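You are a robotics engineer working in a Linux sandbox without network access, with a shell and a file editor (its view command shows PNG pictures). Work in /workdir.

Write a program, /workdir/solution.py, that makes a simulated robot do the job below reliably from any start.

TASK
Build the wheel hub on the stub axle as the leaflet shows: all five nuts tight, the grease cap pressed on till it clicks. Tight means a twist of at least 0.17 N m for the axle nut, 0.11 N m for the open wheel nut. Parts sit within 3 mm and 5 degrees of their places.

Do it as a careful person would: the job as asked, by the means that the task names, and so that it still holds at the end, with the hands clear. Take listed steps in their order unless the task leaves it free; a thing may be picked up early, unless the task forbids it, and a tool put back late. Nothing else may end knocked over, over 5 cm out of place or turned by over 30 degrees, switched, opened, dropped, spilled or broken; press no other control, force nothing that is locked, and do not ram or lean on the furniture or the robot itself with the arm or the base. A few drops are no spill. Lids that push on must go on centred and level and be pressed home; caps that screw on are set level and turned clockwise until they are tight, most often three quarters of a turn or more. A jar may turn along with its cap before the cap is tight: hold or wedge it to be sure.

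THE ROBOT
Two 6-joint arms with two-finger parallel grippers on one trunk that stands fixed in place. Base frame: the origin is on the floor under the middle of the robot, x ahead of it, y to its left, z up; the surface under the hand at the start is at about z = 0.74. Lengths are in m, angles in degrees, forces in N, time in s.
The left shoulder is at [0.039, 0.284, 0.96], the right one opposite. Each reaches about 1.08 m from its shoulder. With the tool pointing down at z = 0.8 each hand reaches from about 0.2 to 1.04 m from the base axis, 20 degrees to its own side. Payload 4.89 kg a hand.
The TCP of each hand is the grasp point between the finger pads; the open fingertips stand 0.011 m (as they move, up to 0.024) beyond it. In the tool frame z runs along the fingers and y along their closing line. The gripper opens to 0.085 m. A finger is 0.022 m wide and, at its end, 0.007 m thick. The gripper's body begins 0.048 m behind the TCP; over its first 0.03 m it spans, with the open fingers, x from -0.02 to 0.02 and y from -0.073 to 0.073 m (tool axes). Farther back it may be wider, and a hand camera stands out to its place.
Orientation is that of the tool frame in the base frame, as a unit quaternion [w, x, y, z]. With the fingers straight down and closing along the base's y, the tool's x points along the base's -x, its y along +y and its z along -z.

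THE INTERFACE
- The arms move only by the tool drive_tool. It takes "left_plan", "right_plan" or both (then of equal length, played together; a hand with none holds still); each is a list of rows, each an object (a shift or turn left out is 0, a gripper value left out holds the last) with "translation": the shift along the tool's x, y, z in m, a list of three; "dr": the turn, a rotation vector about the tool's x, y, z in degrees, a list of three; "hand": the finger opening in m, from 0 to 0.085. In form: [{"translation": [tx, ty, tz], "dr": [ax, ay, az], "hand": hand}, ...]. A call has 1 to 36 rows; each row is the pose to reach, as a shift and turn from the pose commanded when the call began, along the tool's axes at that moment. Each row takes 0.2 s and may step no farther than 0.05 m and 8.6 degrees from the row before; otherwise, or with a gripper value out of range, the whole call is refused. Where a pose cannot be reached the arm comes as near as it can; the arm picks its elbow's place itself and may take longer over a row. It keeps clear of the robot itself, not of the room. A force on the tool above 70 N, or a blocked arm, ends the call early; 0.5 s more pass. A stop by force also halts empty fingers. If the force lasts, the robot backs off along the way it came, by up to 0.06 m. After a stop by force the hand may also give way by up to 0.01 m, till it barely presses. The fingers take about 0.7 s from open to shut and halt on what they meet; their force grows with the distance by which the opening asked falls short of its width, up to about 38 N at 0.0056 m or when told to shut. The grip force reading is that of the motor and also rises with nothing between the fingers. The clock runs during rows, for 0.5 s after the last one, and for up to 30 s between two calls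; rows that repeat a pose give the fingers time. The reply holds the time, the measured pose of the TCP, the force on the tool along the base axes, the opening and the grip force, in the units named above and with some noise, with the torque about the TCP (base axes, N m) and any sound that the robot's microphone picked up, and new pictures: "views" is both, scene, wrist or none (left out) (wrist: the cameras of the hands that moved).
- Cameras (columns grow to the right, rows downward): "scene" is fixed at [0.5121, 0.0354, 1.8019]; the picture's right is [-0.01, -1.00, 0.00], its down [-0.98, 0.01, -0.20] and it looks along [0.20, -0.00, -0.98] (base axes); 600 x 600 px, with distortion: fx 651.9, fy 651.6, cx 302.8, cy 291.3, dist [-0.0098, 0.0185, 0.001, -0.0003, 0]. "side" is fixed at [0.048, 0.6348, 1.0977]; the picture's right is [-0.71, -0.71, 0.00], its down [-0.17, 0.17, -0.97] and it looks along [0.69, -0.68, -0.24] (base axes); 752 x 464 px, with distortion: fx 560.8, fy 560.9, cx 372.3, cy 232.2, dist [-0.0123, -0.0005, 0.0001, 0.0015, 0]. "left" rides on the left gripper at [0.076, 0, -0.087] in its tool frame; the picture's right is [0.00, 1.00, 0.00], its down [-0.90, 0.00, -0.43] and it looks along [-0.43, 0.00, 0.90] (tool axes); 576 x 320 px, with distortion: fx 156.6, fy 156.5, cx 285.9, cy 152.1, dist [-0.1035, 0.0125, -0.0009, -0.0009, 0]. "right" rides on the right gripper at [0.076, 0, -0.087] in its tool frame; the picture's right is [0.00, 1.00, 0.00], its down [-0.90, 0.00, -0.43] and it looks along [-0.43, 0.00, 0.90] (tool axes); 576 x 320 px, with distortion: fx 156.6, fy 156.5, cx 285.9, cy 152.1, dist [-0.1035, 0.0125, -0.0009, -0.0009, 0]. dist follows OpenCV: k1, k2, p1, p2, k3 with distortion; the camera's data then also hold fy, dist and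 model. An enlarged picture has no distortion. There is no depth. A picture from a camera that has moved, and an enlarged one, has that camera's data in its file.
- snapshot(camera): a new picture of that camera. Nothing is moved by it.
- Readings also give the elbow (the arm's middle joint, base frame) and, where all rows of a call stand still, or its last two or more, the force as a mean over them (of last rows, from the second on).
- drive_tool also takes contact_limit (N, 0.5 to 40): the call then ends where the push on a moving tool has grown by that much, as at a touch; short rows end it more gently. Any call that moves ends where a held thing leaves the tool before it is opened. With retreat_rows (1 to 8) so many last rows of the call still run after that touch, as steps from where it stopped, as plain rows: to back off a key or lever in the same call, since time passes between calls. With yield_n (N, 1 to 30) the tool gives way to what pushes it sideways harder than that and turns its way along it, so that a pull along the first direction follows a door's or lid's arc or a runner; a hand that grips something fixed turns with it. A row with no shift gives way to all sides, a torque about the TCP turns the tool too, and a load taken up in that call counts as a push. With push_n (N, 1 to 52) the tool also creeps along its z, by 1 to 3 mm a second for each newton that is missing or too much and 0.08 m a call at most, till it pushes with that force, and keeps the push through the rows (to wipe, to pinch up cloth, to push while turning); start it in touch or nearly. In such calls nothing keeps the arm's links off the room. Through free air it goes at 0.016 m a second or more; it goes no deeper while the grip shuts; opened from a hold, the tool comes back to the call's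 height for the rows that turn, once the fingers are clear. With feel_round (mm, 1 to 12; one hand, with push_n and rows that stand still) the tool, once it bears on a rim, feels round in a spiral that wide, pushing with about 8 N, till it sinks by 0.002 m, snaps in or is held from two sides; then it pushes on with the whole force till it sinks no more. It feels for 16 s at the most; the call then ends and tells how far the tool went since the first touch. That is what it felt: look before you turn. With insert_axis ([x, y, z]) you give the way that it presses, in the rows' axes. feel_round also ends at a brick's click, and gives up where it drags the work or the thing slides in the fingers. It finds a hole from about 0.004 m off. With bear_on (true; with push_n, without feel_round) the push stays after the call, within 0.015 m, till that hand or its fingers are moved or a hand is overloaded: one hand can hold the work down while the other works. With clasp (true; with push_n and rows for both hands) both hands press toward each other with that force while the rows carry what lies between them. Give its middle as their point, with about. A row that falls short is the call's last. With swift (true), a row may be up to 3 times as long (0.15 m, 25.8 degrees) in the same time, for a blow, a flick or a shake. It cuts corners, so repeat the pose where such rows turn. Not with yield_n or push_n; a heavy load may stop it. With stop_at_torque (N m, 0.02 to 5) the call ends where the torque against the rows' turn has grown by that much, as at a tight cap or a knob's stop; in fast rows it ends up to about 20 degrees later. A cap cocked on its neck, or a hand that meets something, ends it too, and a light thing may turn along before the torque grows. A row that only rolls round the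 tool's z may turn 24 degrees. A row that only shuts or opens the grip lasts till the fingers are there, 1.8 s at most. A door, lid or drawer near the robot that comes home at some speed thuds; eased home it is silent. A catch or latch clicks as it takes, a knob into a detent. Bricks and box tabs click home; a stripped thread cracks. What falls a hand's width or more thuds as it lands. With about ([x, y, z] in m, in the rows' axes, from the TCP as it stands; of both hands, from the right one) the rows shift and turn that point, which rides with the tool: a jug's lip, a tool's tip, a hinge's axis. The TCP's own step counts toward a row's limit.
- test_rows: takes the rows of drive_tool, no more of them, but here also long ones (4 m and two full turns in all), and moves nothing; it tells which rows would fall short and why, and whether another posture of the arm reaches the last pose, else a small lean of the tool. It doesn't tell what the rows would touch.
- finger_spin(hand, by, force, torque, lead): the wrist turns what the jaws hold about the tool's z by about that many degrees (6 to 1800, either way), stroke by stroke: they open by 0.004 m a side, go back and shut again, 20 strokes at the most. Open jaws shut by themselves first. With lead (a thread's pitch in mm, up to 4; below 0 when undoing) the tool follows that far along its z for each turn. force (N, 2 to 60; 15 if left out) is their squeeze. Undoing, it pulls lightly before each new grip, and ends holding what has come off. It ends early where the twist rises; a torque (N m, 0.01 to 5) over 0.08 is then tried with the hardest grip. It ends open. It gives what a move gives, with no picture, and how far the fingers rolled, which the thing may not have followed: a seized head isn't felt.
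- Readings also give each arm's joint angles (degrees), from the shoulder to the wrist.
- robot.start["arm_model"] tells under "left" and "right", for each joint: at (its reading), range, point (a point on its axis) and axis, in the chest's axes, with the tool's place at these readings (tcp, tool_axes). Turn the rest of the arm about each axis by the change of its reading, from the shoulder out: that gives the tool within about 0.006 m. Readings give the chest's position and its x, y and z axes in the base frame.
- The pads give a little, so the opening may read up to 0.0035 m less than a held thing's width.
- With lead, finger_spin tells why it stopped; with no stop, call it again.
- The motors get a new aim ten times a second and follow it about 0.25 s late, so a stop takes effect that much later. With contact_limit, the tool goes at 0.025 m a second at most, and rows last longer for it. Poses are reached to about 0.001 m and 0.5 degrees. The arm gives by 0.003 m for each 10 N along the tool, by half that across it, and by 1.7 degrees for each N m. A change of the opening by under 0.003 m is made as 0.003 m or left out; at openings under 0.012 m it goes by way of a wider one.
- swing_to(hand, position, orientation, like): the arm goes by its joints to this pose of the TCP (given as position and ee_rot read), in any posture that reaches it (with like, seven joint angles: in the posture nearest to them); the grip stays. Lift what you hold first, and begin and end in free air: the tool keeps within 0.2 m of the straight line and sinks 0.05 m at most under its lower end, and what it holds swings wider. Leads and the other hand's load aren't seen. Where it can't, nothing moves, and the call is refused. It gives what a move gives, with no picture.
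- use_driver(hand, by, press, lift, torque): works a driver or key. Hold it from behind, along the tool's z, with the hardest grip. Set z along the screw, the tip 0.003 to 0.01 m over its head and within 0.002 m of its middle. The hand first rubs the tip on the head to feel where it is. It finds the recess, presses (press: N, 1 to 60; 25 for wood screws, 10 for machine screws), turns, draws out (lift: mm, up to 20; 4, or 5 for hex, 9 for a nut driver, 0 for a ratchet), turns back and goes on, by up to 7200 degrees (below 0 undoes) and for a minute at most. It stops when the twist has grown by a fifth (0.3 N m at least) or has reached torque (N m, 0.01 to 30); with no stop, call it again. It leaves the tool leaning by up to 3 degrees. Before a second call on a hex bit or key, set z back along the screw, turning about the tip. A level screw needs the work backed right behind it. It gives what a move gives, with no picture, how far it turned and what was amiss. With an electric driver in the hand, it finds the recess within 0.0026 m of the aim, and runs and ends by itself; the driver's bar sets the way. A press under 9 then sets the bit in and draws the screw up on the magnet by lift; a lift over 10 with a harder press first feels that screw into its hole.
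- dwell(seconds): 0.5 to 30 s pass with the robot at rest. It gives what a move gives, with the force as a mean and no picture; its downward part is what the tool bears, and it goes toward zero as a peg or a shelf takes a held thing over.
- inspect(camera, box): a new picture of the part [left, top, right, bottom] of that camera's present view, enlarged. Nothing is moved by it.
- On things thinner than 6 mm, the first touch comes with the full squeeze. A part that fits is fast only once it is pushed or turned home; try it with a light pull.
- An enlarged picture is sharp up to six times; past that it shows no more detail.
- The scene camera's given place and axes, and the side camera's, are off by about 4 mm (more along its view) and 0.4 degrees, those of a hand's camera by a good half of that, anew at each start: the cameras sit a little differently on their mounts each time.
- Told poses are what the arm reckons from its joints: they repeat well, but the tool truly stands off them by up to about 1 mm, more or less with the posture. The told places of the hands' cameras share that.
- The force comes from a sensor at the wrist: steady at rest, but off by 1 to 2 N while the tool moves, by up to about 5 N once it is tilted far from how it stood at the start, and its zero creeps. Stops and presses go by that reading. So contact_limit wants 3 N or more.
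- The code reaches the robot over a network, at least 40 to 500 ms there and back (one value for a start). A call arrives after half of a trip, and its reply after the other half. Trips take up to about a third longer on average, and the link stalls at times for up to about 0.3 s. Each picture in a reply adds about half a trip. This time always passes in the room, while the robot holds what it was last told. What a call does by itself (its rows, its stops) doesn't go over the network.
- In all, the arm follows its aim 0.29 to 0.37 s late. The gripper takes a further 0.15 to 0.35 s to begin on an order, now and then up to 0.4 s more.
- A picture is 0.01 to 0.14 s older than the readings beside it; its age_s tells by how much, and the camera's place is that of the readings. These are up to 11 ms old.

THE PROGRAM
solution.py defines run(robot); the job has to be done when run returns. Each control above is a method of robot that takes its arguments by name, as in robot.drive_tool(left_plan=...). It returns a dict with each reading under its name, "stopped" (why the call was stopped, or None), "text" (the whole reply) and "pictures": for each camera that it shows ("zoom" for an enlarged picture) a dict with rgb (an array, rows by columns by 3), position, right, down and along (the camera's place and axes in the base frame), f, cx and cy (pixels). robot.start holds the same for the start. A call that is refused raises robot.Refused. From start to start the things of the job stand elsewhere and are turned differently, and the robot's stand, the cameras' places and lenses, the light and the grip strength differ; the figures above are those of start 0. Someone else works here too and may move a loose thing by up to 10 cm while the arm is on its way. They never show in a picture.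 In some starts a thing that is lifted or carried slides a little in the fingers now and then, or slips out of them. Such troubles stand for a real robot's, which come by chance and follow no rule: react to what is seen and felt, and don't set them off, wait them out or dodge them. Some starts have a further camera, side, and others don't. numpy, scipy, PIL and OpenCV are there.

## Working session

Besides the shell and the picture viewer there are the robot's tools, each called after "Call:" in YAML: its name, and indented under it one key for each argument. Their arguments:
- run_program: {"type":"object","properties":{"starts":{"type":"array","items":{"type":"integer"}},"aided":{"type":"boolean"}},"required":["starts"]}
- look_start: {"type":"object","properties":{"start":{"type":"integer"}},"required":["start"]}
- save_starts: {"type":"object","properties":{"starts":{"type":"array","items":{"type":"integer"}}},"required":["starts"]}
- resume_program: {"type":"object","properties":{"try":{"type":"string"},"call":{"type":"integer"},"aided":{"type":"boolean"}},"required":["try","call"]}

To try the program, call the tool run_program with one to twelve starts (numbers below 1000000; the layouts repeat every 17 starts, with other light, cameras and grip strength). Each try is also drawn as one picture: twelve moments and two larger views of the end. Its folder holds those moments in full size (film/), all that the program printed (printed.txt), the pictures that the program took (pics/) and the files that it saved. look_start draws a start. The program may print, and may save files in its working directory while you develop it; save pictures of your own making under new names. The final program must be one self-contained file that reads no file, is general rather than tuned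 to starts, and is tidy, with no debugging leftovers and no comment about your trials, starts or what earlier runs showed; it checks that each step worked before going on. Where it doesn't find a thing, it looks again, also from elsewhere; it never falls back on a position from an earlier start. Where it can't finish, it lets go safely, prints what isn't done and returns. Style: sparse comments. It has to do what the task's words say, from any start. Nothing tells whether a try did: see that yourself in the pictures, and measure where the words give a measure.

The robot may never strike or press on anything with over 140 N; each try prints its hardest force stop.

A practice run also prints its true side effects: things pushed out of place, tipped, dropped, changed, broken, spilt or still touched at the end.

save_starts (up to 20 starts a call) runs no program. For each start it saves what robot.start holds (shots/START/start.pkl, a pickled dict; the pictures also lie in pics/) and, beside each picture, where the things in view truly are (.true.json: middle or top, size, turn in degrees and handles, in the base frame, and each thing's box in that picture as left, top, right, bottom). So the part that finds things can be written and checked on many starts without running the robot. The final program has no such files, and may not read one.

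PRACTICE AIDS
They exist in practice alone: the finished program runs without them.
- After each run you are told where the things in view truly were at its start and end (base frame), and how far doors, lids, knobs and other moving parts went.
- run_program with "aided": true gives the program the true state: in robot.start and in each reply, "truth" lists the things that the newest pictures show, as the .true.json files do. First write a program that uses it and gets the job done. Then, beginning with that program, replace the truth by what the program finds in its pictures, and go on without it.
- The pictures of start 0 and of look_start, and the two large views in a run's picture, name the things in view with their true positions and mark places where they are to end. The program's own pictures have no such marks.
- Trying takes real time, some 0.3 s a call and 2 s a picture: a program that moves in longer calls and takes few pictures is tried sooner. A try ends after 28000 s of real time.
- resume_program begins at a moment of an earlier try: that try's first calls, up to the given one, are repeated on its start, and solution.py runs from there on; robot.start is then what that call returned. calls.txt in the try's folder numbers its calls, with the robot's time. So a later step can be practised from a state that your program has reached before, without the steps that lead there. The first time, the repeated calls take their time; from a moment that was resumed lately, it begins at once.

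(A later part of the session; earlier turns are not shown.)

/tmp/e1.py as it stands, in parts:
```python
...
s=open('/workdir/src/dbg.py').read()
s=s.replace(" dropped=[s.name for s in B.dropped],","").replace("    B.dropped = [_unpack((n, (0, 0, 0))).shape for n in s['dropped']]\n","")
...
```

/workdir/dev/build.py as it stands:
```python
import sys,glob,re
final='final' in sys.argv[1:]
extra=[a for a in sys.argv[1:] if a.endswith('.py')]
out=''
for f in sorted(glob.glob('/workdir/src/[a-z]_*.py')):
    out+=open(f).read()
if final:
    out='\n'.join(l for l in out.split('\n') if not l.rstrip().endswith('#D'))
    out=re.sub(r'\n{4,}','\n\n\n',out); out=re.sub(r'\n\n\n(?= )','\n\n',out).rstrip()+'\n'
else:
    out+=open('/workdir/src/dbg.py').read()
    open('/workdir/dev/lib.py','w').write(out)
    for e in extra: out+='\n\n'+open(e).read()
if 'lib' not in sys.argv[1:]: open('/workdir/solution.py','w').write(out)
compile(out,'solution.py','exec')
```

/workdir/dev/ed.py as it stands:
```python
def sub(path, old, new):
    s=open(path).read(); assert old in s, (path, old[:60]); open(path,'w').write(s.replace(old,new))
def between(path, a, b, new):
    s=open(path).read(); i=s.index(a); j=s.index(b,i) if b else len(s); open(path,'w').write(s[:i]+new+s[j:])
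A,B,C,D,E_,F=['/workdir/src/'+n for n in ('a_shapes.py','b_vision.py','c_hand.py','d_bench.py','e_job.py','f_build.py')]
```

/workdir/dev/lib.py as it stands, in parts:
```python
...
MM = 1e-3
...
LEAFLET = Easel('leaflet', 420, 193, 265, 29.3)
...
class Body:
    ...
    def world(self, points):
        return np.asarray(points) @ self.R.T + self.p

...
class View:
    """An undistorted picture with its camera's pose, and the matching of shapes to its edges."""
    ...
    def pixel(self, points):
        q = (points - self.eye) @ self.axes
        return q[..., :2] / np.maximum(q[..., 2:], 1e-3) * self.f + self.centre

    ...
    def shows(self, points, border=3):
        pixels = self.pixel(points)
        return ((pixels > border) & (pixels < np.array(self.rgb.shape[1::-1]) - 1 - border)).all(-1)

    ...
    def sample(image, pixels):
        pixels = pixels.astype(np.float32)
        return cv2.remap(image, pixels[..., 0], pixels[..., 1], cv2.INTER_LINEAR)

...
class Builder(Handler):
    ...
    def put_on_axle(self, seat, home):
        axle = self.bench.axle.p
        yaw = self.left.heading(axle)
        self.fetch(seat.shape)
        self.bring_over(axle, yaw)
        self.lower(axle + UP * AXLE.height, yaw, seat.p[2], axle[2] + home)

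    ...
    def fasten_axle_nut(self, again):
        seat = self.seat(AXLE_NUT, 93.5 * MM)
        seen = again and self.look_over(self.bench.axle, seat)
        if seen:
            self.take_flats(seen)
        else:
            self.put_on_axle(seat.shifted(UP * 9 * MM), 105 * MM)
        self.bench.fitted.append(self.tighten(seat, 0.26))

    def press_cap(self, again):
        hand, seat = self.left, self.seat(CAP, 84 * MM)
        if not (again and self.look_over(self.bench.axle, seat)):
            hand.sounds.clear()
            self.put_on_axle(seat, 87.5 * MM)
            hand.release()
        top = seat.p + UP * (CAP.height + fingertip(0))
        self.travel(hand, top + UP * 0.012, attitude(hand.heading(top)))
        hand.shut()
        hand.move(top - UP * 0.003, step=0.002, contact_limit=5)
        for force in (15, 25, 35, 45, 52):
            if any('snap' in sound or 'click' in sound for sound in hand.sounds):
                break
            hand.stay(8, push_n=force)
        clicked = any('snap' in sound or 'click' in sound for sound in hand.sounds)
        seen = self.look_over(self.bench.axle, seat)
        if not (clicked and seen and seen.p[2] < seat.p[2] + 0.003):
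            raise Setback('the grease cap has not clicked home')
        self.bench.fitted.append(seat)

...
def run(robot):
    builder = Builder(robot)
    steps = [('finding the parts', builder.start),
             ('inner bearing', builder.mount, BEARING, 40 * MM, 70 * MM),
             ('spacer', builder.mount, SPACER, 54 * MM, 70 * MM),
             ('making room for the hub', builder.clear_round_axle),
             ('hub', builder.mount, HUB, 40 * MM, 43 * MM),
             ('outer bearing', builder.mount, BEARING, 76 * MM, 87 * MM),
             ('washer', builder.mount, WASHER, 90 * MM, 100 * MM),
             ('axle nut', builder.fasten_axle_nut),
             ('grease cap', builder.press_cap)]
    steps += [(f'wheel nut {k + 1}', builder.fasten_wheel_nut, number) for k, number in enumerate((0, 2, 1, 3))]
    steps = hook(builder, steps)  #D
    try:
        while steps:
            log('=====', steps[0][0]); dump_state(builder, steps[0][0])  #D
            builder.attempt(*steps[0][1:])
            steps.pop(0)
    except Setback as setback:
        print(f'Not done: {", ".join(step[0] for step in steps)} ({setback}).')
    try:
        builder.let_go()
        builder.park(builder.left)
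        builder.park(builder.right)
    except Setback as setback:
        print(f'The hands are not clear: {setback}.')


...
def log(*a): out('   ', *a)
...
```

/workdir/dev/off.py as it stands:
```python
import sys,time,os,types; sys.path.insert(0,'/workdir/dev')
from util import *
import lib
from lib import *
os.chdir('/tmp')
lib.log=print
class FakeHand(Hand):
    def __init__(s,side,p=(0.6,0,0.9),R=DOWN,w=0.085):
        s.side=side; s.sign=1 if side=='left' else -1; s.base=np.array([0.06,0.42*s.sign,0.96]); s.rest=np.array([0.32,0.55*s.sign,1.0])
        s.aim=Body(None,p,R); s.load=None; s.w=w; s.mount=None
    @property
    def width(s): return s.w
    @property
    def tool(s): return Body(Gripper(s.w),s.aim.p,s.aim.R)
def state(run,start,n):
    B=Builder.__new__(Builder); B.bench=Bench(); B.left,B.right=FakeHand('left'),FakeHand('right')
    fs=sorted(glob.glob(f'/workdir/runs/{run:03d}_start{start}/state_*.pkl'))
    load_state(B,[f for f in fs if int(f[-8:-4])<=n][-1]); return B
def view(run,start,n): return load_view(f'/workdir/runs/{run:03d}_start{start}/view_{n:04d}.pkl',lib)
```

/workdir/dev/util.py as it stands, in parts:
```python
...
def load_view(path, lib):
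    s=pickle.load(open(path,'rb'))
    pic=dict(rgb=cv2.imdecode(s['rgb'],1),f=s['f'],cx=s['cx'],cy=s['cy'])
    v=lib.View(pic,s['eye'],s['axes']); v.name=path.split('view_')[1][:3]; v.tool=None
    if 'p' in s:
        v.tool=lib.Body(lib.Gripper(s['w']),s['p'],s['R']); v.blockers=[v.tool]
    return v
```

```bash
cd /workdir; grep -n -B32 "SETBACK the bearing jams" runs/023_start93/log.txt | cut -c1-230; echo ....; grep -A40 "SETBACK the bearing jams" runs/023_start93/log.txt | cut -c1-230 | head -60
```

```text
124-[152] 291.1 L drive_ n1 h71  [821.4 250.2 828.4] yaw -3.4 [ 0.1 -0. ] F [-0.7  0.1 -2. ] T [-0.04 -0.13  0.03] w 71.8 g 0.0 
125-[153] 293.3 L drive_ n7   [820.7 249.2 904.1] yaw -3.4 [ 0.1 -0. ] F [-0.6  0.  -1.2] T [ 0.01 -0.13  0.02] w 71.8 g 0.1 
126-[154] 294.6 L drive_ n2 h85  [820.7 249.2 904.1] yaw -3.4 [ 0. -0.] F [-0.5  0.2 -1.4] T [-0.04 -0.12  0.01] w 85.0 g 0.1 
127-    spindle <hub [821.1 249.5 778.9] yaw 43.7 lean [-0.4 -0.3] m 0.88> off [ 0.22 -0.16  0.63]
128-    ===== outer bearing
129-    grip <tool [841.5  66.3 766.7] yaw 170.0 lean [ 0. -0.] m 0.00> room 16.2
130-[156] 299.5 L drive_ n6 h60  [842.1  65.9 888.9] yaw -10.0 [-0.1 -0.1] F [-0.3  0.4 -0.7] T [-0.04 -0.08  0.01] w 60.5 g 0.0 
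131-[157] 303.7 L drive_ n17  {'contact_limit': 8} [841.7  65.9 809.3] yaw -10.0 [-0.1 -0.1] F [-0.3 -0.1 -0.5] T [ 0.02 -0.07  0.04] w 60.5 g 0.1 
132-    look <bearing [841.5  66.3 738.3] yaw 2.3 lean [0. 0.] m 0.83> -> <bearing [843.9  67.9 738. ] yaw -0.1 lean [-0.  0.] m 0.99> [0.99]
133-[159] 306.2 L drive_ n2 h60 {'contact_limit': 8} [843.7  68.4 808.3] yaw -10.0 [-0.1 -0.1] F [-0.6  0.1 -0.8] T [-0.01 -0.13  0.03] w 60.5 g 0.0 
134-[160] 309.0 L drive_ n10  {'contact_limit': 8} [844.   68.1 765.6] yaw -10.0 [-0.1 -0.1] F [-0.8 -0.2 -0.7] T [ 0.04 -0.15  0.04] w 60.5 g 0.0 
135-[161] 311.3 L drive_ n1 h0  [844.   68.2 765.5] yaw -10.0 [-0.1 -0.1] F [-0.3 -0.1 -0.5] T [ 0.06 -0.09  0.04] w 46.0 g 27.8 
136-[162] 312.4 L drive_ n1   [844.   68.1 765.5] yaw -10.0 [-0.1 -0.1] F [-0.4 -0.1 -0.5] T [ 0.01 -0.08  0.04] w 46.0 g 27.6 
137-[163] 315.2 L drive_ n10   [844.3  68.1 890. ] yaw -10.0 [-0.1  0.4] F [-0.3  0.2 -2. ] T [-0.01 -0.08  0.  ] w 46.0 g 28.3 
138-[164] 317.2 L drive_ n6   [820.4 249.4 891. ] yaw -3.2 [-0.2 -0.3] F [ 0.  -0.4 -2.1] T [ 0.08 -0.03  0.03] w 46.0 g 27.3 
139-    load <bearing [ 0.1  0.  27.5] yaw 170.1 lean [-0.1  0.1] m 0.99> -> <bearing [-0.3  0.  27.4] yaw 170.2 lean [-0.1  0.1] m 0.97>
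140-[166] 319.0 L drive_ n3  {'contact_limit': 8} [820.9 249.2 882.8] yaw -3.2 [-0.2 -0.3] F [ 0.1  0.2 -1.5] T [-0.03 -0.02  0.03] w 46.0 g 27.7 
141-[167] 320.6 L drive_ n4  {'contact_limit': 8} [821.  249.5 878.4] yaw -3.2 [ 0.2 -0. ] F [ 0.  -0.2 -1.6] T [ 0.05 -0.04  0.03] w 46.0 g 28.0 
142-[168] 324.6 L drive_ n22  {'contact_limit': 6} [821.  249.9 852.9] yaw -3.3 [ 0.2 -0. ] F [-0.7  0.6  0.6] T [-0.04 -0.11  0.04] w 46.0 g 28.1 stopped in row 17 (left hand): CONTACT
143-    lowered <bearing [821.3 250.  825.5] yaw 6.5 lean [0.3 0.1] m 0.97> off [0.47 0.36] lowest 87.1
144-[169] 342.1 L drive_ n3  {'push_n': 10, 'feel_round': 2} [821.2 250.6 852.8] yaw -4.2 [-0.2  0.2] F [-1.   0.2  6.1] T [ 0.   -0.01  0.08] w 45.6 g 27.8 the left tool went since the first touch: [0.0003, 0.0009, 0.0]
145-[170] 343.5 L drive_ n3   [821.1 250.5 852.9] yaw -2.4 [ 0.1 -0.3] F [-1.9 -1.6  2.8] T [-0.11 -0.04 -0.04] w 45.6 g 27.4 
146-[171] 344.9 L drive_ n9  {'contact_limit': 6} [821.1 250.5 852.9] yaw -2.3 [ 0.1 -0.3] F [-0.2  0.4 -0.6] T [ 0.02 -0.1   0.02] w 45.6 g 27.5 stopped in row 4 (left hand): CONTACT
147-    lowered <bearing [821.6 250.6 825.5] yaw 7.5 lean [ 0.2 -0.2] m 0.97> off [0.69 0.93] lowest 87.1
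148-[172] 352.5 L drive_ n3  {'push_n': 10, 'feel_round': 3} [820.9 248.8 853.1] yaw -2.2 [ 0.8 -0.5] F [-0.8 -1.1  5.8] T [ 0.03 -0.08  0.02] w 45.6 g 27.8 the left tool went since the first touch: [-0.0005, -0.0019, 0.0002] | st
149-[173] 353.9 L drive_ n3   [820.7 249.3 854.6] yaw -3.3 [-0.2 -0.3] F [ 0.3  1.9 -2.8] T [ 0.07 -0.08  0.02] w 45.6 g 27.2 
150-[174] 355.5 L drive_ n10  {'contact_limit': 6} [821.  249.3 852.9] yaw -3.4 [-0.2 -0.3] F [-0.4  0.5 -0.3] T [ 0.05 -0.12  0.02] w 45.6 g 27.5 stopped in row 4 (left hand): CONTACT
151-    lowered <bearing [821.4 249.2 825.5] yaw 6.4 lean [-0.2 -0.2] m 0.97> off [ 0.59 -0.4 ] lowest 87.1
152-[175] 372.9 L drive_ n3  {'push_n': 10, 'feel_round': 4} [820.5 249.9 853.2] yaw -3.2 [-0.  -1.5] F [-0.1  0.4  5.8] T [-0.03  0.08  0.02] w 45.6 g 27.4 the left tool went since the first touch: [-0.0003, 0.0008, 0.0002]
153-[176] 374.2 L drive_ n2   [820.4 250.2 853.1] yaw -3.1 [-0.  -0.5] F [ 1.8 -0.6  2.3] T [ 0.01 -0.08  0.03] w 45.6 g 26.9 
154-[177] 375.6 L drive_ n10  {'contact_limit': 6} [820.5 250.2 853. ] yaw -3.2 [-0.  -0.3] F [ 0.3  0.2 -0.8] T [-0.02 -0.07  0.03] w 45.6 g 27.6 stopped in row 4 (left hand): CONTACT
155-    lowered <bearing [821.  250.2 825.6] yaw 6.6 lean [ 0.1 -0.2] m 0.97> off [0.09 0.58] lowest 87.2
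156:    SETBACK the bearing jams on its way down
....
    SETBACK the bearing jams on its way down
[178] 377.3 L drive_ n4   [820.1 251.6 890.1] yaw -3.2 [-0.  -0.3] F [-0.3  0.1 -2.2] T [ 0.   -0.08  0.01] w 45.6 g 27.3 
[179] 379.3 L drive_ n6   [708.5 383.9 890.9] yaw -0.3 [-0.1  0. ] F [-0.2 -0.6 -2.3] T [ 0.11 -0.08  0.04] w 45.6 g 27.1 
[180] 384.1 L drive_ n20  {'contact_limit': 8} [709.2 383.8 800.4] yaw 0.2 [-0.1 -0. ] F [-0.4 -0.3 -1.7] T [ 0.05 -0.1   0.04] w 45.6 g 27.4 
[181] 387.1 L drive_ n13  {'contact_limit': 5} [709.8 383.8 765.9] yaw 0.2 [-0.1 -0.1] F [-0.4  0.2 -0.3] T [-0.03 -0.1   0.05] w 45.6 g 27.6 stopped in row 12 (left hand): CONTACT
[182] 388.6 L drive_ n1 h59  [708.8 384.  765.9] yaw 0.2 [-0.1 -0.1] F [-0.2  0.1 -1. ] T [ 0.03 -0.08  0.04] w 59.3 g 0.1 
[183] 391.4 L drive_ n10   [709.  383.4 887.8] yaw 0.2 [-0.1 -0.1] F [ 0.  -0.3 -1.3] T [ 0.05 -0.04  0.01] w 59.3 g 0.1 
[184] 394.6 L drive_ n12 h85  [319.9 550.8 999.7] yaw -0.3 [ 0. -0.] F [ 0.   0.1 -0.9] T [ 0.01 -0.05  0.02] w 85.0 g 0.0 
    hub <hub [820.8 249.6 778.3] yaw 43.7 lean [0. 0.] m 0.00> -> <hub [819.6 249.2 779.9] yaw 40.1 lean [ 0.1 -0.2] m 0.97>
    stock washer(672,-117,738 1.00) grease cap(942,-173,738 0.94) peg(670,-113,738 0.87) wheel nut(920,381,738 0.97) axle nut(759,57,738 0.95) wheel nut(976,102,738 0.96) wheel nut(722,112,738 0.95) wheel nut(1008,212,738 0.92) be
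[202] 420.5 L drive_ n16 h85  [819.2 250.2 903.6] yaw -3.3 [ 0.3 -0.1] F [-0.4 -0.3 -1.1] T [ 0.06 -0.1   0.02] w 85.0 g 0.2 
    spindle <bearing [819.7 249.8 812.9] yaw 0.1 lean [0.5 2.1] m 0.50> off [-1.16  0.22 -1.4 ]
    spindle <bearing [819.6 250.  812.7] yaw -0.5 lean [ 4.9 -0.3] m 0.46> off [-1.28  0.41 -1.62]
[204] 424.8 L drive_ n9 h85  [819.8 249.3 904. ] yaw 56.6 [0.1 0.1] F [-0.5 -0.4 -1.2] T [ 0.06 -0.09  0.02] w 85.0 g 0.1 
    spindle <bearing [819.4 249.3 814. ] yaw 0.1 lean [-0.9  0.6] m 0.48> off [-1.47 -0.37 -0.36]
    spindle <bearing [819.7 248.4 814.5] yaw -0.0 lean [ 4.1 -3.9] m 0.47> off [-1.16 -1.19  0.14]
    grip <tool [708.9 384.4 766.7] yaw -170.0 lean [ 0. -0.] m 0.00> room 16.2
[206] 427.7 L drive_ n7 h60  [708.6 384.8 887.4] yaw 10.0 [-0.2 -0.1] F [-0.3 -0.5 -1.1] T [ 0.09 -0.09  0.02] w 60.5 g 0.0 
[207] 431.9 L drive_ n17  {'contact_limit': 8} [709.2 384.5 808.2] yaw 10.0 [-0.2 -0. ] F [-0.5 -0.1 -0.7] T [ 0.02 -0.1   0.04] w 60.1 g 0.0 
    look <bearing [708.9 384.4 738.3] yaw -2.9 lean [-0.  0.] m 0.81> -> <bearing [709.4 384.  738.1] yaw 0.0 lean [-0.  0.] m 0.95> [0.95]
[209] 433.5 L drive_ n2 h60 {'contact_limit': 8} [709.3 384.5 808.3] yaw 10.0 [-0.2 -0. ] F [-0.4 -0.2 -1. ] T [ 0.03 -0.1   0.04] w 60.1 g 0.0 
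[210] 436.3 L drive_ n10  {'contact_limit': 8} [709.5 384.  766.4] yaw 10.0 [ 0.2 -0.2] F [-0.7 -0.1 -1.3] T [ 0.02 -0.13  0.03] w 60.1 g 0.1 
[211] 438.1 L drive_ n1 h0  [709.5 384.  766.4] yaw 10.0 [ 0.2 -0.2] F [-0.5  0.3 -1.2] T [-0.05 -0.1   0.03] w 0.0 g 21.7 
[212] 439.2 L drive_ n1   [709.5 384.  766.4] yaw 10.0 [ 0.2 -0.2] F [-0.6  0.3 -1.2] T [-0.01 -0.12  0.03] w 0.0 g 22.4 
    SETBACK the fingers did not close squarely on the bearing
[213] 440.8 L drive_ n1 h30  [709.5 384.  766.4] yaw 10.0 [ 0.2 -0.2] F [-0.6  0.3 -1.2] T [ 0.01 -0.11  0.04] w 30.0 g 0.0 
[214] 443.7 L drive_ n10   [709.4 384.  887.3] yaw 10.0 [ 0.3 -0.3] F [-0.2  0.1 -1.3] T [ 0.01 -0.06  0.  ] w 30.0 g 0.1 
[215] 446.9 L drive_ n12 h85  [ 319.9  549.4 1000.8] yaw -0.2 [ 0.2 -0. ] F [-0.1 -0.4 -1.4] T [ 0.1  -0.04  0.03] w 85.0 g 0.1 
    hub <hub [820.8 249.6 778.3] yaw 40.1 lean [0. 0.] m 0.00> -> <hub [819.6 249.2 779.9] yaw 40.1 lean [ 0.1 -0.2] m 0.97>
    stock washer(672,-117,738 1.00) grease cap(942,-173,738 0.93) peg(670,-112,738 0.88) axle nut(759,57,738 0.97) wheel nut(920,381,738 0.97) wheel nut(722,112,738 0.95) wheel nut(976,102,738 0.95) wheel nut(1008,212,738 0.92) be
[233] 471.8 L drive_ n16 h85  [820.9 249.1 903. ] yaw -3.3 [0.1 0.2] F [-0.4  0.  -1.1] T [ 0.03 -0.08  0.02] w 85.0 g 0.0 
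    spindle <bearing [819.2 249.9 813.8] yaw 0.1 lean [0.5 1.2] m 0.50> off [-1.65  0.26 -0.54]
    spindle <bearing [819.2 251.5 818.8] yaw -0.6 lean [ 3.8 -4.2] m 0.47> off [-1.62  1.83  4.46]
[235] 475.1 L drive_ n9 h85  [820.7 249.6 903.9] yaw 56.5 [-0.2  0.3] F [-0.8  0.  -1. ] T [ 0.02 -0.13  0.01] w 85.0 g 0.1 
    spindle <bearing [819.5 249.5 813.7] yaw -0.1 lean [-0.4  0.9] m 0.47> off [-1.31 -0.16 -0.6 ]
    spindle <bearing [819.9 248.4 814. ] yaw -0.7 lean [ 3.5 -4.2] m 0.50> off [-0.94 -1.2  -0.27]
    grip <tool [669.3 320.4 766.7] yaw -170.0 lean [ 0. -0.] m 0.00> room 16.2
[237] 478.0 L drive_ n7 h60  [669.3 320.5 887.5] yaw 10.0 [-0.1 -0.2] F [-0.1 -0.2 -1. ] T [ 0.06 -0.06  0.03] w 60.5 g 0.1 
[238] 482.2 L drive_ n17  {'contact_limit': 8} [669.3 320.1 808.4] yaw 10.0 [-0.1 -0.2] F [-0.5 -0.3 -0.8] T [ 0.06 -0.11  0.04] w 60.5 g 0.1 
    look <bearing [669.3 320.4 738.3] yaw 3.4 lean [-0.  0.] m 0.76> -> <bearing [670.3 320.  738.3] yaw -0.0 lean [-0.  0.] m 0.97> [0.97]
[240] 483.8 L drive_ n2 h60 {'contact_limit': 8} [670.2 319.5 808.2] yaw 10.0 [0.1 0.4] F [-0.2  0.2 -0.9] T [-0.02 -0.06  0.04] w 60.5 g 0.2 
```

```bash
cd /workdir && grep -B9 -A12 "SETBACK" runs/023_start92/log.txt | cut -c1-260; grep twists runs/023_start98/log.txt
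```

```text
[53] 109.2 R drive_ n9   [ 691.6 -163.8  888.2] yaw -0.1 [-0.1  0.3] F [0.6 0.  0. ] T [-0.01  0.09  0.01] w 40.3 g 0.0 
[54] 113.2 R drive_ n15 h85  [ 321.5 -552.1  999.6] yaw 0.0 [-0.1 -0. ] F [ 0.9 -0.1 -0.4] T [ 0.01  0.12 -0.02] w 85.1 g 0.0 
[55] 118.5 L drive_ n22 h41  [ 690.2 -164.7  885.8] yaw -30.3 [0.1 0.1] F [0.4 0.6 0.4] T [-0.08  0.05 -0.01] w 41.3 g 0.1 
[56] 122.5 L drive_ n15  {'contact_limit': 8} [ 693.3 -164.3  819.8] yaw -30.1 [0.1 0.1] F [0.2 0.3 0.2] T [-0.05  0.02  0.01] w 41.3 g 0.0 
    look <spacer [ 692.7 -163.7  739. ] yaw -0.0 lean [-0.  0.] m 0.99> -> <spacer [ 692.  -164.6  739.6] yaw -0.0 lean [-0.  0.] m 0.93> [0.93]
[58] 124.3 L drive_ n2 h41 {'contact_limit': 8} [ 693.1 -164.2  821.1] yaw -30.1 [0.1 0.1] F [0.6 0.1 0.2] T [-0.02  0.09  0.  ] w 41.3 g 0.0 
[59] 127.4 L drive_ n11  {'contact_limit': 8} [ 692.8 -164.4  771.9] yaw -30.1 [0.1 0.1] F [0.2 0.3 0.6] T [-0.06  0.02  0.02] w 41.3 g 0.0 
[60] 128.9 L drive_ n1 h0  [ 692.6 -164.2  771.7] yaw -29.8 [-0.2  0.1] F [0.3 0.2 0.6] T [-0.01  0.04  0.01] w 0.0 g 21.3 
[61] 130.1 L drive_ n1   [ 692.6 -164.2  771.7] yaw -29.8 [-0.2  0.1] F [0.3 0.2 0.5] T [-0.04  0.04  0.01] w 0.0 g 21.6 
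    SETBACK the fingers did not close squarely on the spacer
[62] 131.8 L drive_ n1 h30  [ 692.6 -164.2  771.7] yaw -29.8 [-0.2  0.1] F [0.3 0.2 0.5] T [-0.04  0.06  0.01] w 30.0 g 0.1 
[63] 134.6 L drive_ n9   [ 692.5 -164.1  888.2] yaw -29.8 [-0.2  0.1] F [0.2 0.3 0.2] T [-0.03  0.03 -0.01] w 30.0 g 0.2 
[64] 139.9 L drive_ n22 h85  [317.8 549.  998. ] yaw 0.1 [-0.1 -0.2] F [0.9 0.4 0.5] T [-0.05  0.11  0.  ] w 84.8 g 0.0 
    large <hub [648.7 341.9 740.6] yaw -46.6 lean [-0.  0.] m 0.84> [0.84, 0.66, 0.84, 0.4]
    stock hub(649,342,739 0.84) washer(617,-280,739 1.00) spacer(756,-237,739 0.99) grease cap(927,-261,739 0.92) peg(613,-277,739 0.87) wheel nut(548,-67,739 0.96) wheel nut(621,-173,739 0.95) wheel nut(745,195,739 0.92) bearing(748,-90,739 0.86) wheel nut(58
[78] 164.8 L drive_ n17 h85  [720.3  99.4 903.1] yaw -16.0 [-0.1  0.1] F [0.4 0.9 0.2] T [-0.12  0.06 -0.01] w 84.8 g 0.1 
    spindle <spacer [720.1  99.  793.4] yaw -0.0 lean [-0.3  0. ] m 0.52> off [-0.27 -0.08  0.38]
[80] 168.0 L drive_ n9 h85  [720.7  99.8 904. ] yaw 43.9 [-0.2  0.2] F [-0.3  0.5  0.3] T [-0.07 -0.05  0.  ] w 84.8 g 0.1 
    spindle <spacer [719.9  99.6 793.1] yaw 0.0 lean [-1.4 -0. ] m 0.57> off [-0.49  0.55  0.04]
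    grip <tool [ 756.5 -237.3  770.7] yaw 180.0 lean [ 0. -0.] m 0.00> room 16.3
[82] 173.1 L drive_ n17 h85  [ 319.3  549.3 1000.7] yaw -0.1 [ 0.1 -0. ] F [ 1.1 -0.2  0. ] T [ 0.04  0.14 -0.01] w 84.8 g 0.1 
[83] 177.2 R drive_ n15 h41  [ 755.3 -235.   888.8] yaw 0.5 [0.3 0.2] F [ 0.  -0.1 -0.2] T [ 0.01 -0.01  0.  ] w 41.3 g 0.1 
    twists [0.   0.2  0.2  0.21 0.23 0.23 0.21 0.24 0.25 0.23 0.2  0.23 0.23 0.23 0.23 0.22 0.24 0.25 0.22 0.25] rest -0.0033333333333333335
    twists [0.   0.25 0.32 0.33] rest 0.0033333333333333335
    twists [0.   0.18 0.31 0.39] rest -0.016666666666666666
    twists [0.   0.16 0.31] rest -0.013333333333333334
    twists [0.   0.18 0.2  0.32] rest -0.006666666666666667
    twists [0.   0.19 0.21 0.18 0.33] rest -0.006666666666666667
```

```bash
cd /workdir && cat > dev/lows.py <<'EOF'
import re,glob,numpy as np
res={}
for d in sorted(glob.glob('/workdir/runs/01[89]_start*')+glob.glob('/workdir/runs/0[2-9]*_start*')):
    try: L=open(d+'/log.txt').read().split('\n')
    except: continue
    step='';seq=[]
    for l in L:
        if '=====' in l: step=re.sub(r' \d','',l.split('===== ')[1].strip())
        if 'lowered' in l: seq.append(float(l.split('lowest ')[1]))
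        elif seq and not l.startswith('['):
            res.setdefault(step,[]).append(seq); seq=[]
for k,v in res.items():
    a=np.array([s[0] for s in v if len(s)==1])
    print(k,len(v),np.percentile(a,[0,5,25,50,75,95,100]).round(1),[s for s in v if len(s)>1])
EOF
python3 dev/lows.py
```

```text
inner bearing 66 [39.6 39.9 40.  40.2 40.3 40.6 69.1] [[73.9, 39.4], [70.6, 39.6], [74.1, 39.3]]
spacer 66 [54.  54.2 54.4 54.5 54.7 55.1 66.2] []
hub 65 [40.4 40.6 40.8 41.  41.2 41.4 41.5] []
outer bearing 60 [85.4 85.6 85.9 86.1 86.4 86.8 87. ] [[87.1, 87.2, 87.0], [87.1, 87.1, 87.1, 87.2]]
washer 59 [92.1 92.5 93.  93.8 95.8 96.5 96.7] []
axle nut 59 [102.7 102.9 103.1 103.3 103.5 103.8 103.9] []
grease cap 59 [85.9 86.1 86.3 86.5 86.7 86.9 87. ] []
wheel nut 236 [72.3 72.8 73.  73.2 73.4 73.6 74.2] [[83.9, 73.0], [84.5, 73.0], [83.8, 72.7]]
```

```bash
cd /workdir && cat > /tmp/e.py <<'EOF'
import sys; sys.path.insert(0,'/workdir/dev')
from ed import *
sub(F,"HUB, 40 * MM, 43 * MM","HUB, 40 * MM, 45 * MM")
sub(F,"BEARING, 76 * MM, 87 * MM","BEARING, 76 * MM, 89 * MM")
sub(F,"9 * MM), 105 * MM)","9 * MM), 106 * MM)")
sub(F,"self.put_on_axle(seat, 87.5 * MM)","self.put_on_axle(seat, 89 * MM)")
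EOF
python3 /tmp/e.py && python3 dev/build.py && cat > dev/margins.py <<'EOF'
import re,glob,sys,numpy as np
res={}
def add(k,v,d): res.setdefault(k,[]).append((v,d))
for run in sys.argv[1:]:
  for d in sorted(glob.glob(f'/workdir/runs/{int(run):03d}_start*')):
    L=open(d+'/log.txt').read().split('\n'); d=d.split('/')[-1]; step=''
    for l in L:
        if '=====' in l: step=re.sub(r' \d','',l.split('===== ')[1].strip())
        ms=re.findall(r' m ([\d.]+)>',l); l=l.strip()
        if l.startswith('look'): add('look '+l.split('<')[1].split(' [')[0],float(ms[-1]),d)
        elif l.startswith('load'): add('load '+step,float(ms[-1]),d)
        elif l.startswith('stud'): add('stud',float(ms[-1]),d)
        elif l.startswith('axle'): add('axle',float(ms[-1]),d)
        elif l.startswith('mount'): add('mount',float(l.split()[-1]),d)
        elif l.startswith('large') and ms: add('large '+l.split('<')[1].split(' [')[0],float(ms[-1]),d)
        elif l.startswith('scene error'): add('scene',float(ms[0]),d)
        elif l.startswith('spindle') and step in('hub','washer','axle nut','grease cap','wheel nut'):
            add('spindle '+step,float(ms[-1]),d)
            if float(ms[-1])>0.57: add('-z '+step,-float(l.split('off [')[1][:-1].split()[2]),d)
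for k,v in sorted(res.items()):
    v.sort(); print(k,len(v),' '.join(f'{a:.2f}({d[1:3]}:{d[9:]})' for a,d in v[:7]),'med',v[len(v)//2][0])
EOF
python3 dev/margins.py 21 22 23
```

```text
-z axle nut 127 -5.93(21:70) -5.88(21:72) -5.86(21:69) -5.81(23:92) -5.80(22:85) -5.72(21:67) -5.71(23:91) med -1.22
-z grease cap 36 -2.19(21:66) -1.93(23:90) -1.83(22:77) -1.82(22:80) -1.76(23:92) -1.75(23:91) -1.70(21:69) med -1.2
-z hub 36 -1.18(23:88) -1.09(21:67) -1.02(21:56) -1.02(22:85) -0.96(22:81) -0.86(22:86) -0.83(21:70) med -0.63
-z washer 41 -2.22(21:73) -2.15(21:73) -1.96(21:73) -1.94(21:73) -1.33(23:89) -1.28(21:60) -1.03(21:65) med -0.86
-z wheel nut 433 -5.51(21:67) -5.48(23:91) -5.39(22:85) -5.30(21:70) -5.30(22:85) -5.26(21:70) -5.23(21:67) med -0.82
axle 72 0.85(22:81) 0.87(22:81) 0.87(23:96) 0.88(23:89) 0.88(23:98) 0.89(23:98) 0.90(22:79) med 0.97
large hub 106 0.78(22:85) 0.78(23:87) 0.78(23:97) 0.78(23:97) 0.79(21:72) 0.79(21:72) 0.79(22:85) med 0.83
large leaflet 36 0.77(21:60) 0.94(23:98) 0.96(21:73) 0.96(22:77) 0.97(21:69) 0.97(21:72) 0.97(22:75) med 1.0
large stub axle 36 0.83(22:81) 0.83(23:98) 0.84(22:79) 0.86(22:75) 0.87(23:96) 0.87(23:97) 0.88(21:69) med 0.9
load axle nut 36 0.93(22:85) 0.96(21:56) 0.96(21:60) 0.96(21:69) 0.96(22:77) 0.96(23:89) 0.96(23:94) med 0.99
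load grease cap 37 0.76(21:65) 0.76(21:65) 0.80(22:85) 0.81(22:76) 0.81(22:81) 0.81(22:86) 0.81(23:88) med 0.84
load hub 37 0.79(22:75) 0.79(22:75) 0.82(21:65) 0.82(21:71) 0.82(22:86) 0.83(21:60) 0.83(22:85) med 0.87
load inner bearing 36 0.90(22:85) 0.91(22:76) 0.94(21:60) 0.94(21:74) 0.94(22:78) 0.94(23:88) 0.95(21:65) med 0.97
load outer bearing 37 0.90(21:65) 0.94(21:60) 0.94(22:85) 0.94(23:88) 0.95(21:74) 0.95(22:76) 0.96(21:72) med 0.98
load spacer 36 0.88(22:85) 0.88(23:88) 0.90(21:60) 0.90(22:75) 0.90(22:77) 0.90(22:83) 0.91(21:66) med 0.93
load washer 36 0.87(21:65) 0.89(22:81) 0.90(22:82) 0.90(23:93) 0.90(23:97) 0.91(21:72) 0.91(22:78) med 0.94
load wheel nut 144 0.81(21:65) 0.87(21:60) 0.89(22:80) 0.91(21:65) 0.91(22:78) 0.92(21:56) 0.92(22:75) med 0.99
look axle nut 54 0.92(21:60) 0.94(23:87) 0.94(23:88) 0.95(21:56) 0.95(22:75) 0.95(22:77) 0.95(22:82) med 0.98
look bearing 103 0.07(21:72) 0.08(21:74) 0.13(21:73) 0.13(23:87) 0.15(23:95) 0.85(21:65) 0.89(21:72) med 0.96
look grease cap 66 0.17(22:81) 0.73(22:78) 0.75(23:95) 0.84(23:89) 0.86(21:60) 0.86(21:65) 0.86(21:66) med 0.89
look hub 38 0.84(21:56) 0.84(21:65) 0.85(21:60) 0.85(21:74) 0.85(23:94) 0.85(23:97) 0.86(21:70) med 0.87
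look spacer 57 0.12(22:85) 0.12(23:89) 0.14(22:75) 0.15(22:80) 0.43(21:69) 0.83(23:96) 0.85(22:79) med 0.94
look washer 47 0.87(21:65) 0.89(21:60) 0.89(21:60) 0.89(22:81) 0.89(23:89) 0.90(22:81) 0.93(23:88) med 0.98
look wheel nut 243 0.30(23:90) 0.83(21:65) 0.85(21:67) 0.86(21:65) 0.86(23:88) 0.86(23:89) 0.87(21:60) med 0.95
mount 78 0.76(21:56) 0.84(21:65) 0.87(22:78) 0.90(21:65) 0.90(21:72) 0.91(21:60) 0.93(23:93) med 0.9913793103448276
scene 36 0.83(22:81) 0.84(22:79) 0.84(23:98) 0.86(22:75) 0.87(23:96) 0.87(23:97) 0.88(21:69) med 0.9
spindle axle nut 133 0.24(22:82) 0.31(22:82) 0.40(22:77) 0.40(22:77) 0.42(22:77) 0.47(22:77) 0.82(21:69) med 0.94
spindle grease cap 40 0.23(22:80) 0.25(22:81) 0.28(22:80) 0.28(22:81) 0.92(21:66) 0.92(23:89) 0.93(21:60) med 0.95
spindle hub 40 0.26(23:87) 0.29(22:78) 0.32(22:78) 0.32(23:87) 0.78(21:65) 0.81(23:88) 0.83(21:56) med 0.87
spindle washer 41 0.80(21:65) 0.84(22:81) 0.88(21:56) 0.88(22:82) 0.88(23:97) 0.90(21:73) 0.90(21:73) med 0.92
spindle wheel nut 448 0.25(21:74) 0.29(23:90) 0.30(21:73) 0.30(22:83) 0.30(23:89) 0.32(23:89) 0.32(23:90) med 0.94
stud 144 0.86(21:71) 0.87(23:96) 0.89(21:69) 0.89(22:81) 0.89(23:88) 0.90(22:75) 0.90(22:78) med 0.97
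```

```bash
cd /workdir && ls start0/pics runs/023_start98 | head -30; python3 - <<'EOF'
import json,glob
d=json.load(open(glob.glob('/workdir/shots/0/pics/*scene*.true.json')[0]))
print(d.keys()); 
for t in d['things']: print({k:v for k,v in t.items() if k!='box'})
EOF
```

```text
runs/023_start98:
calls.txt
dbg_0001_fingers.jpg
dbg_0002_fingers.jpg
dbg_0023_axle.jpg
dbg_0025_axle.jpg
dbg_0028_bearing.jpg
dbg_0035_load.jpg
dbg_0043_on.jpg
dbg_0046_spacer.jpg
dbg_0053_load.jpg
dbg_0061_on.jpg
dbg_0082_hub.jpg
dbg_0089_load.jpg
dbg_0097_on.jpg
dbg_0101_bearing.jpg
dbg_0115_bearing.jpg
dbg_0122_load.jpg
dbg_0129_on.jpg
dbg_0132_washer.jpg
dbg_0136_washer.jpg
dbg_0144_load.jpg
dbg_0151_on.jpg
dbg_0154_axle nut.jpg
dbg_0161_load.jpg
dbg_0166_on.jpg
dbg_0169_on.jpg
dbg_0172_on.jpg
dbg_0200_on.jpg
dbg_0215_grease cap.jpg
dict_keys(['time_s', 'things'])
{'name': 'sealed bearing', 'centre': [0.645, -0.131, 0.747], 'size': [0.047, 0.046, 0.014], 'yaw': -77.0, 'tilt': 0, 'foot_top_z': [0.74, 0.754]}
{'name': 'sealed bearing', 'centre': [0.553, -0.16, 0.747], 'size': [0.047, 0.046, 0.014], 'yaw': 85.0, 'tilt': 0, 'foot_top_z': [0.74, 0.754]}
{'name': 'spacer tube', 'centre': [0.641, -0.058, 0.751], 'size': [0.028, 0.028, 0.022], 'yaw': 158.0, 'tilt': 0, 'foot_top_z': [0.74, 0.762]}
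{'name': 'wheel hub', 'centre': [0.659, 0.341, 0.766], 'size': [0.168, 0.168, 0.052], 'yaw': -17.0, 'tilt': 0, 'foot_top_z': [0.74, 0.792]}
{'name': 'thrust washer', 'centre': [0.675, -0.215, 0.759], 'size': [0.034, 0.034, 0.004], 'yaw': -114.0, 'tilt': 0, 'foot_top_z': [0.757, 0.76]}
{'name': 'axle nut', 'centre': [0.764, -0.02, 0.747], 'size': [0.024, 0.028, 0.014], 'yaw': -126.0, 'tilt': 0, 'foot_top_z': [0.74, 0.754]}
{'name': 'grease cap', 'centre': [0.857, -0.003, 0.756], 'size': [0.06, 0.06, 0.032], 'yaw': 91.0, 'tilt': 0, 'foot_top_z': [0.74, 0.772]}
{'name': 'open wheel nut', 'centre': [0.732, -0.076, 0.749], 'size': [0.019, 0.022, 0.019], 'yaw': 72.0, 'tilt': 0, 'foot_top_z': [0.74, 0.759]}
{'name': 'open wheel nut', 'centre': [0.793, 0.194, 0.749], 'size': [0.019, 0.022, 0.019], 'yaw': -164.0, 'tilt': 0, 'foot_top_z': [0.74, 0.759]}
{'name': 'open wheel nut', 'centre': [0.651, 0.006, 0.749], 'size': [0.019, 0.022, 0.019], 'yaw': -173.0, 'tilt': 0, 'foot_top_z': [0.74, 0.759]}
{'name': 'open wheel nut', 'centre': [0.774, -0.18, 0.749], 'size': [0.019, 0.022, 0.019], 'yaw': 67.0, 'tilt': 0, 'foot_top_z': [0.74, 0.759]}
{'name': 'washer peg', 'centre': [0.675, -0.215, 0.751], 'size': [0.06, 0.06, 0.023], 'yaw': -114.0, 'tilt': 0, 'foot_top_z': [0.74, 0.763]}
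```

View /workdir/start0/pics/000_scene.png

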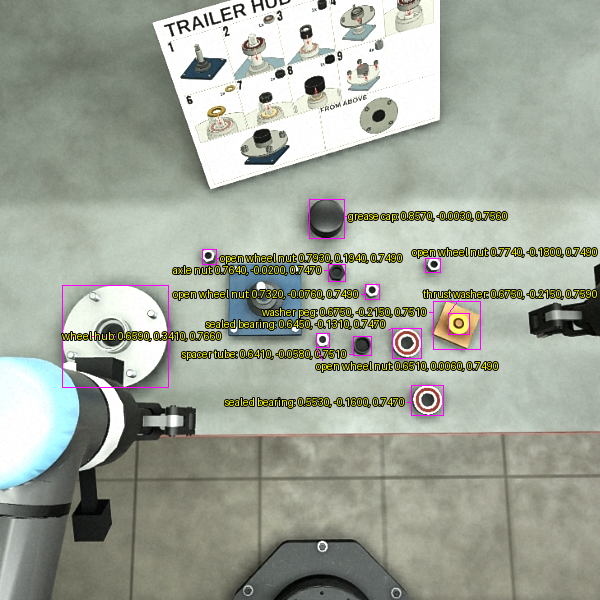

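View /workdir/runs/023_start87/film.png

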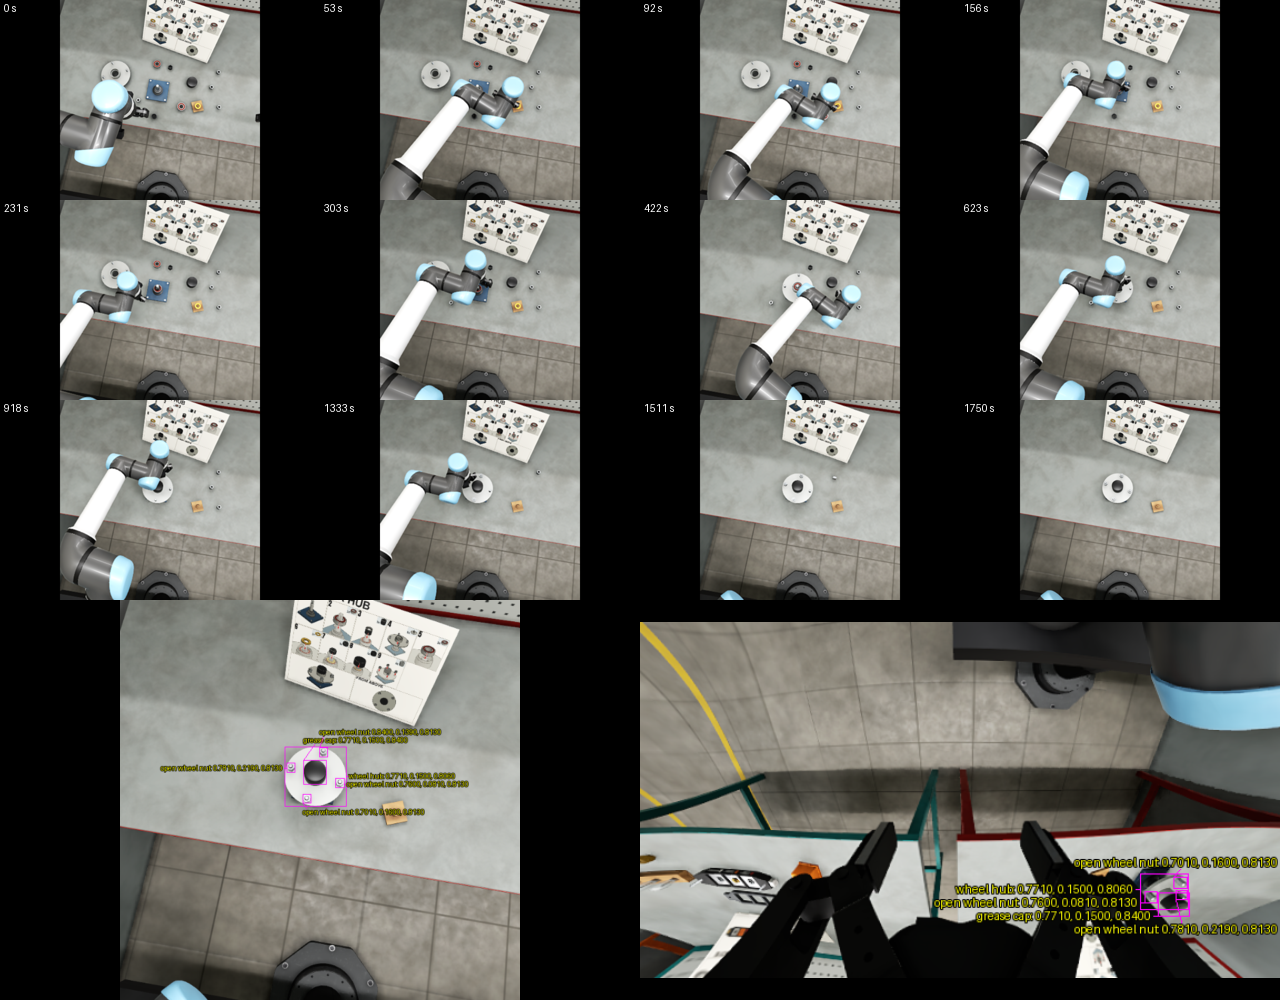

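```bash
cd /workdir && for d in runs/022_start* runs/023_start8[7-9] runs/023_start9[01]; do echo $d $(grep -h "^ *axle <" $d/log.txt | tail -1 | cut -c10-70) $(grep -h "scene error" $d/log.txt | sed 's/.*<leaflet/leaflet/' | cut -c1-45); done; ls runs/001*/pics runs/002*/pics | head -40
```

```text
runs/022_start75 <stub axle [721.3 100.2 739. ] yaw 0.1 lean [ 0. -0.] m 0.98> leaflet [1051.9 125.1 741.5] yaw -13.3 lean
runs/022_start76 <stub axle [820.6 250. 738. ] yaw -0.2 lean [-0. -0.] m 0.99 leaflet [1156.8 232.2 745.8] yaw 7.0 lean [
runs/022_start77 <stub axle [720.2 99.7 739. ] yaw -0.0 lean [ 0. -0.] m 0.98 leaflet [1077.4 156.5 744.8] yaw -5.4 lean
runs/022_start78 <stub axle [721.1 249.7 739.3] yaw 0.0 lean [-0. -0.] m 0.97> leaflet [1062. 266.2 744.6] yaw -0.2 lean
runs/022_start79 <stub axle [769.8 99.5 740. ] yaw -0.0 lean [-0. 0.] m 0.90 leaflet [1120.6 211.4 743.8] yaw 6.5 lean [
runs/022_start80 <stub axle [771.1 199.3 739. ] yaw -0.1 lean [-0. -0.] m 0.98 leaflet [1128.8 239.2 742.1] yaw -17.2 lean
runs/022_start81 <stub axle [720.3 149.3 739.9] yaw 0.0 lean [ 0. -0.] m 0.87> leaflet [1036.6 84.6 745.8] yaw -1.9 lean
runs/022_start82 <stub axle [770.2 149.9 739.6] yaw 0.0 lean [ 0. -0.] m 0.98> leaflet [1083.9 69.9 743.3] yaw 9.0 lean [
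runs/022_start83 <stub axle [720.5 49.7 738.1] yaw -0.4 lean [ 0. -0.] m 0.98 leaflet [1071.9 -50.7 741.8] yaw 10.2 lean
runs/022_start84 <stub axle [820.8 100.2 739.1] yaw -0.0 lean [-0. -0.] m 0.99 leaflet [1151.1 34. 751.4] yaw -2.6 lean
runs/022_start85 <stub axle [720.8 99.5 738.9] yaw -0.0 lean [ 0. -0.] m 0.99 leaflet [1068.4 20.2 747.1] yaw 17.0 lean
runs/022_start86 <stub axle [820.6 99.8 739.3] yaw 0.1 lean [ 0.1 -0. ] m 0.9 leaflet [1164.6 55.9 743.7] yaw 17.6 lean
runs/023_start87 <stub axle [770.6 149.1 739.1] yaw 0.1 lean [-0. -0.] m 0.98> leaflet [1123.8 73.5 745.7] yaw -11.8 lean
runs/023_start88 <stub axle [721.1 199.3 738.4] yaw -0.2 lean [-0. -0.1] m 0. leaflet [1052.7 232.4 743.8] yaw -14.7 lean
runs/023_start89 <stub axle [671.2 99.5 739.3] yaw -0.1 lean [-0. -0.1] m 0. leaflet [949.8 187.8 741.4] yaw -2.2 lean [ 0
runs/023_start90 <stub axle [721.3 149.7 738.9] yaw 0.1 lean [-0. -0.1] m 0.9 leaflet [1078.7 139.6 745. ] yaw -0.6 lean
runs/023_start91 <stub axle [820.7 149.4 739.2] yaw 0.0 lean [-0.1 -0. ] m 0.9 leaflet [1167.7 127.2 741.5] yaw -5.6 leanls: cannot access 'runs/001*/pics': No such file or directory
ls: cannot access 'runs/002*/pics': No such file or directory
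```

```bash
cd /workdir && cat > /tmp/l.py <<'EOF'
import sys; sys.path.insert(0,'/workdir/dev')
from off import *
best=None
for s in (89,):
    d=f'/workdir/runs/023_start{s}'
    B=state(23,s,60); L=B.bench.leaflet
    W,H=1260,912
    u,v=np.meshgrid(np.linspace(0.21,-0.21,W),np.linspace(1,0,H))
    loc=np.stack([-0.0965+v*0.265*np.tan(LEAFLET.lean),u,v*0.265],-1)
    P=L.world(loc.reshape(-1,3)).reshape(H,W,3)
    out=np.zeros((H,W,3),np.uint8)
    for f in sorted(glob.glob(d+'/view_*s*.pkl'),key=lambda f:(f.split('view_')[1][:4],int(f.split('s')[-1][:-4])))[:13]:
        vw=load_view(f,lib); m=vw.shows(P)
        im=View.sample(vw.rgb,vw.pixel(P)); out[m]=im[m]
    cv2.imwrite('/tmp/a.png',out[:,:,::-1])
EOF
python3 /tmp/l.py; ls runs | head -8; ls runs/001* | head -20
```

```text
002_start4
003_start0
004_start0
005_start0
006_start0
007_start0
008_start0
009_start0ls: cannot access 'runs/001*': No such file or directory
```

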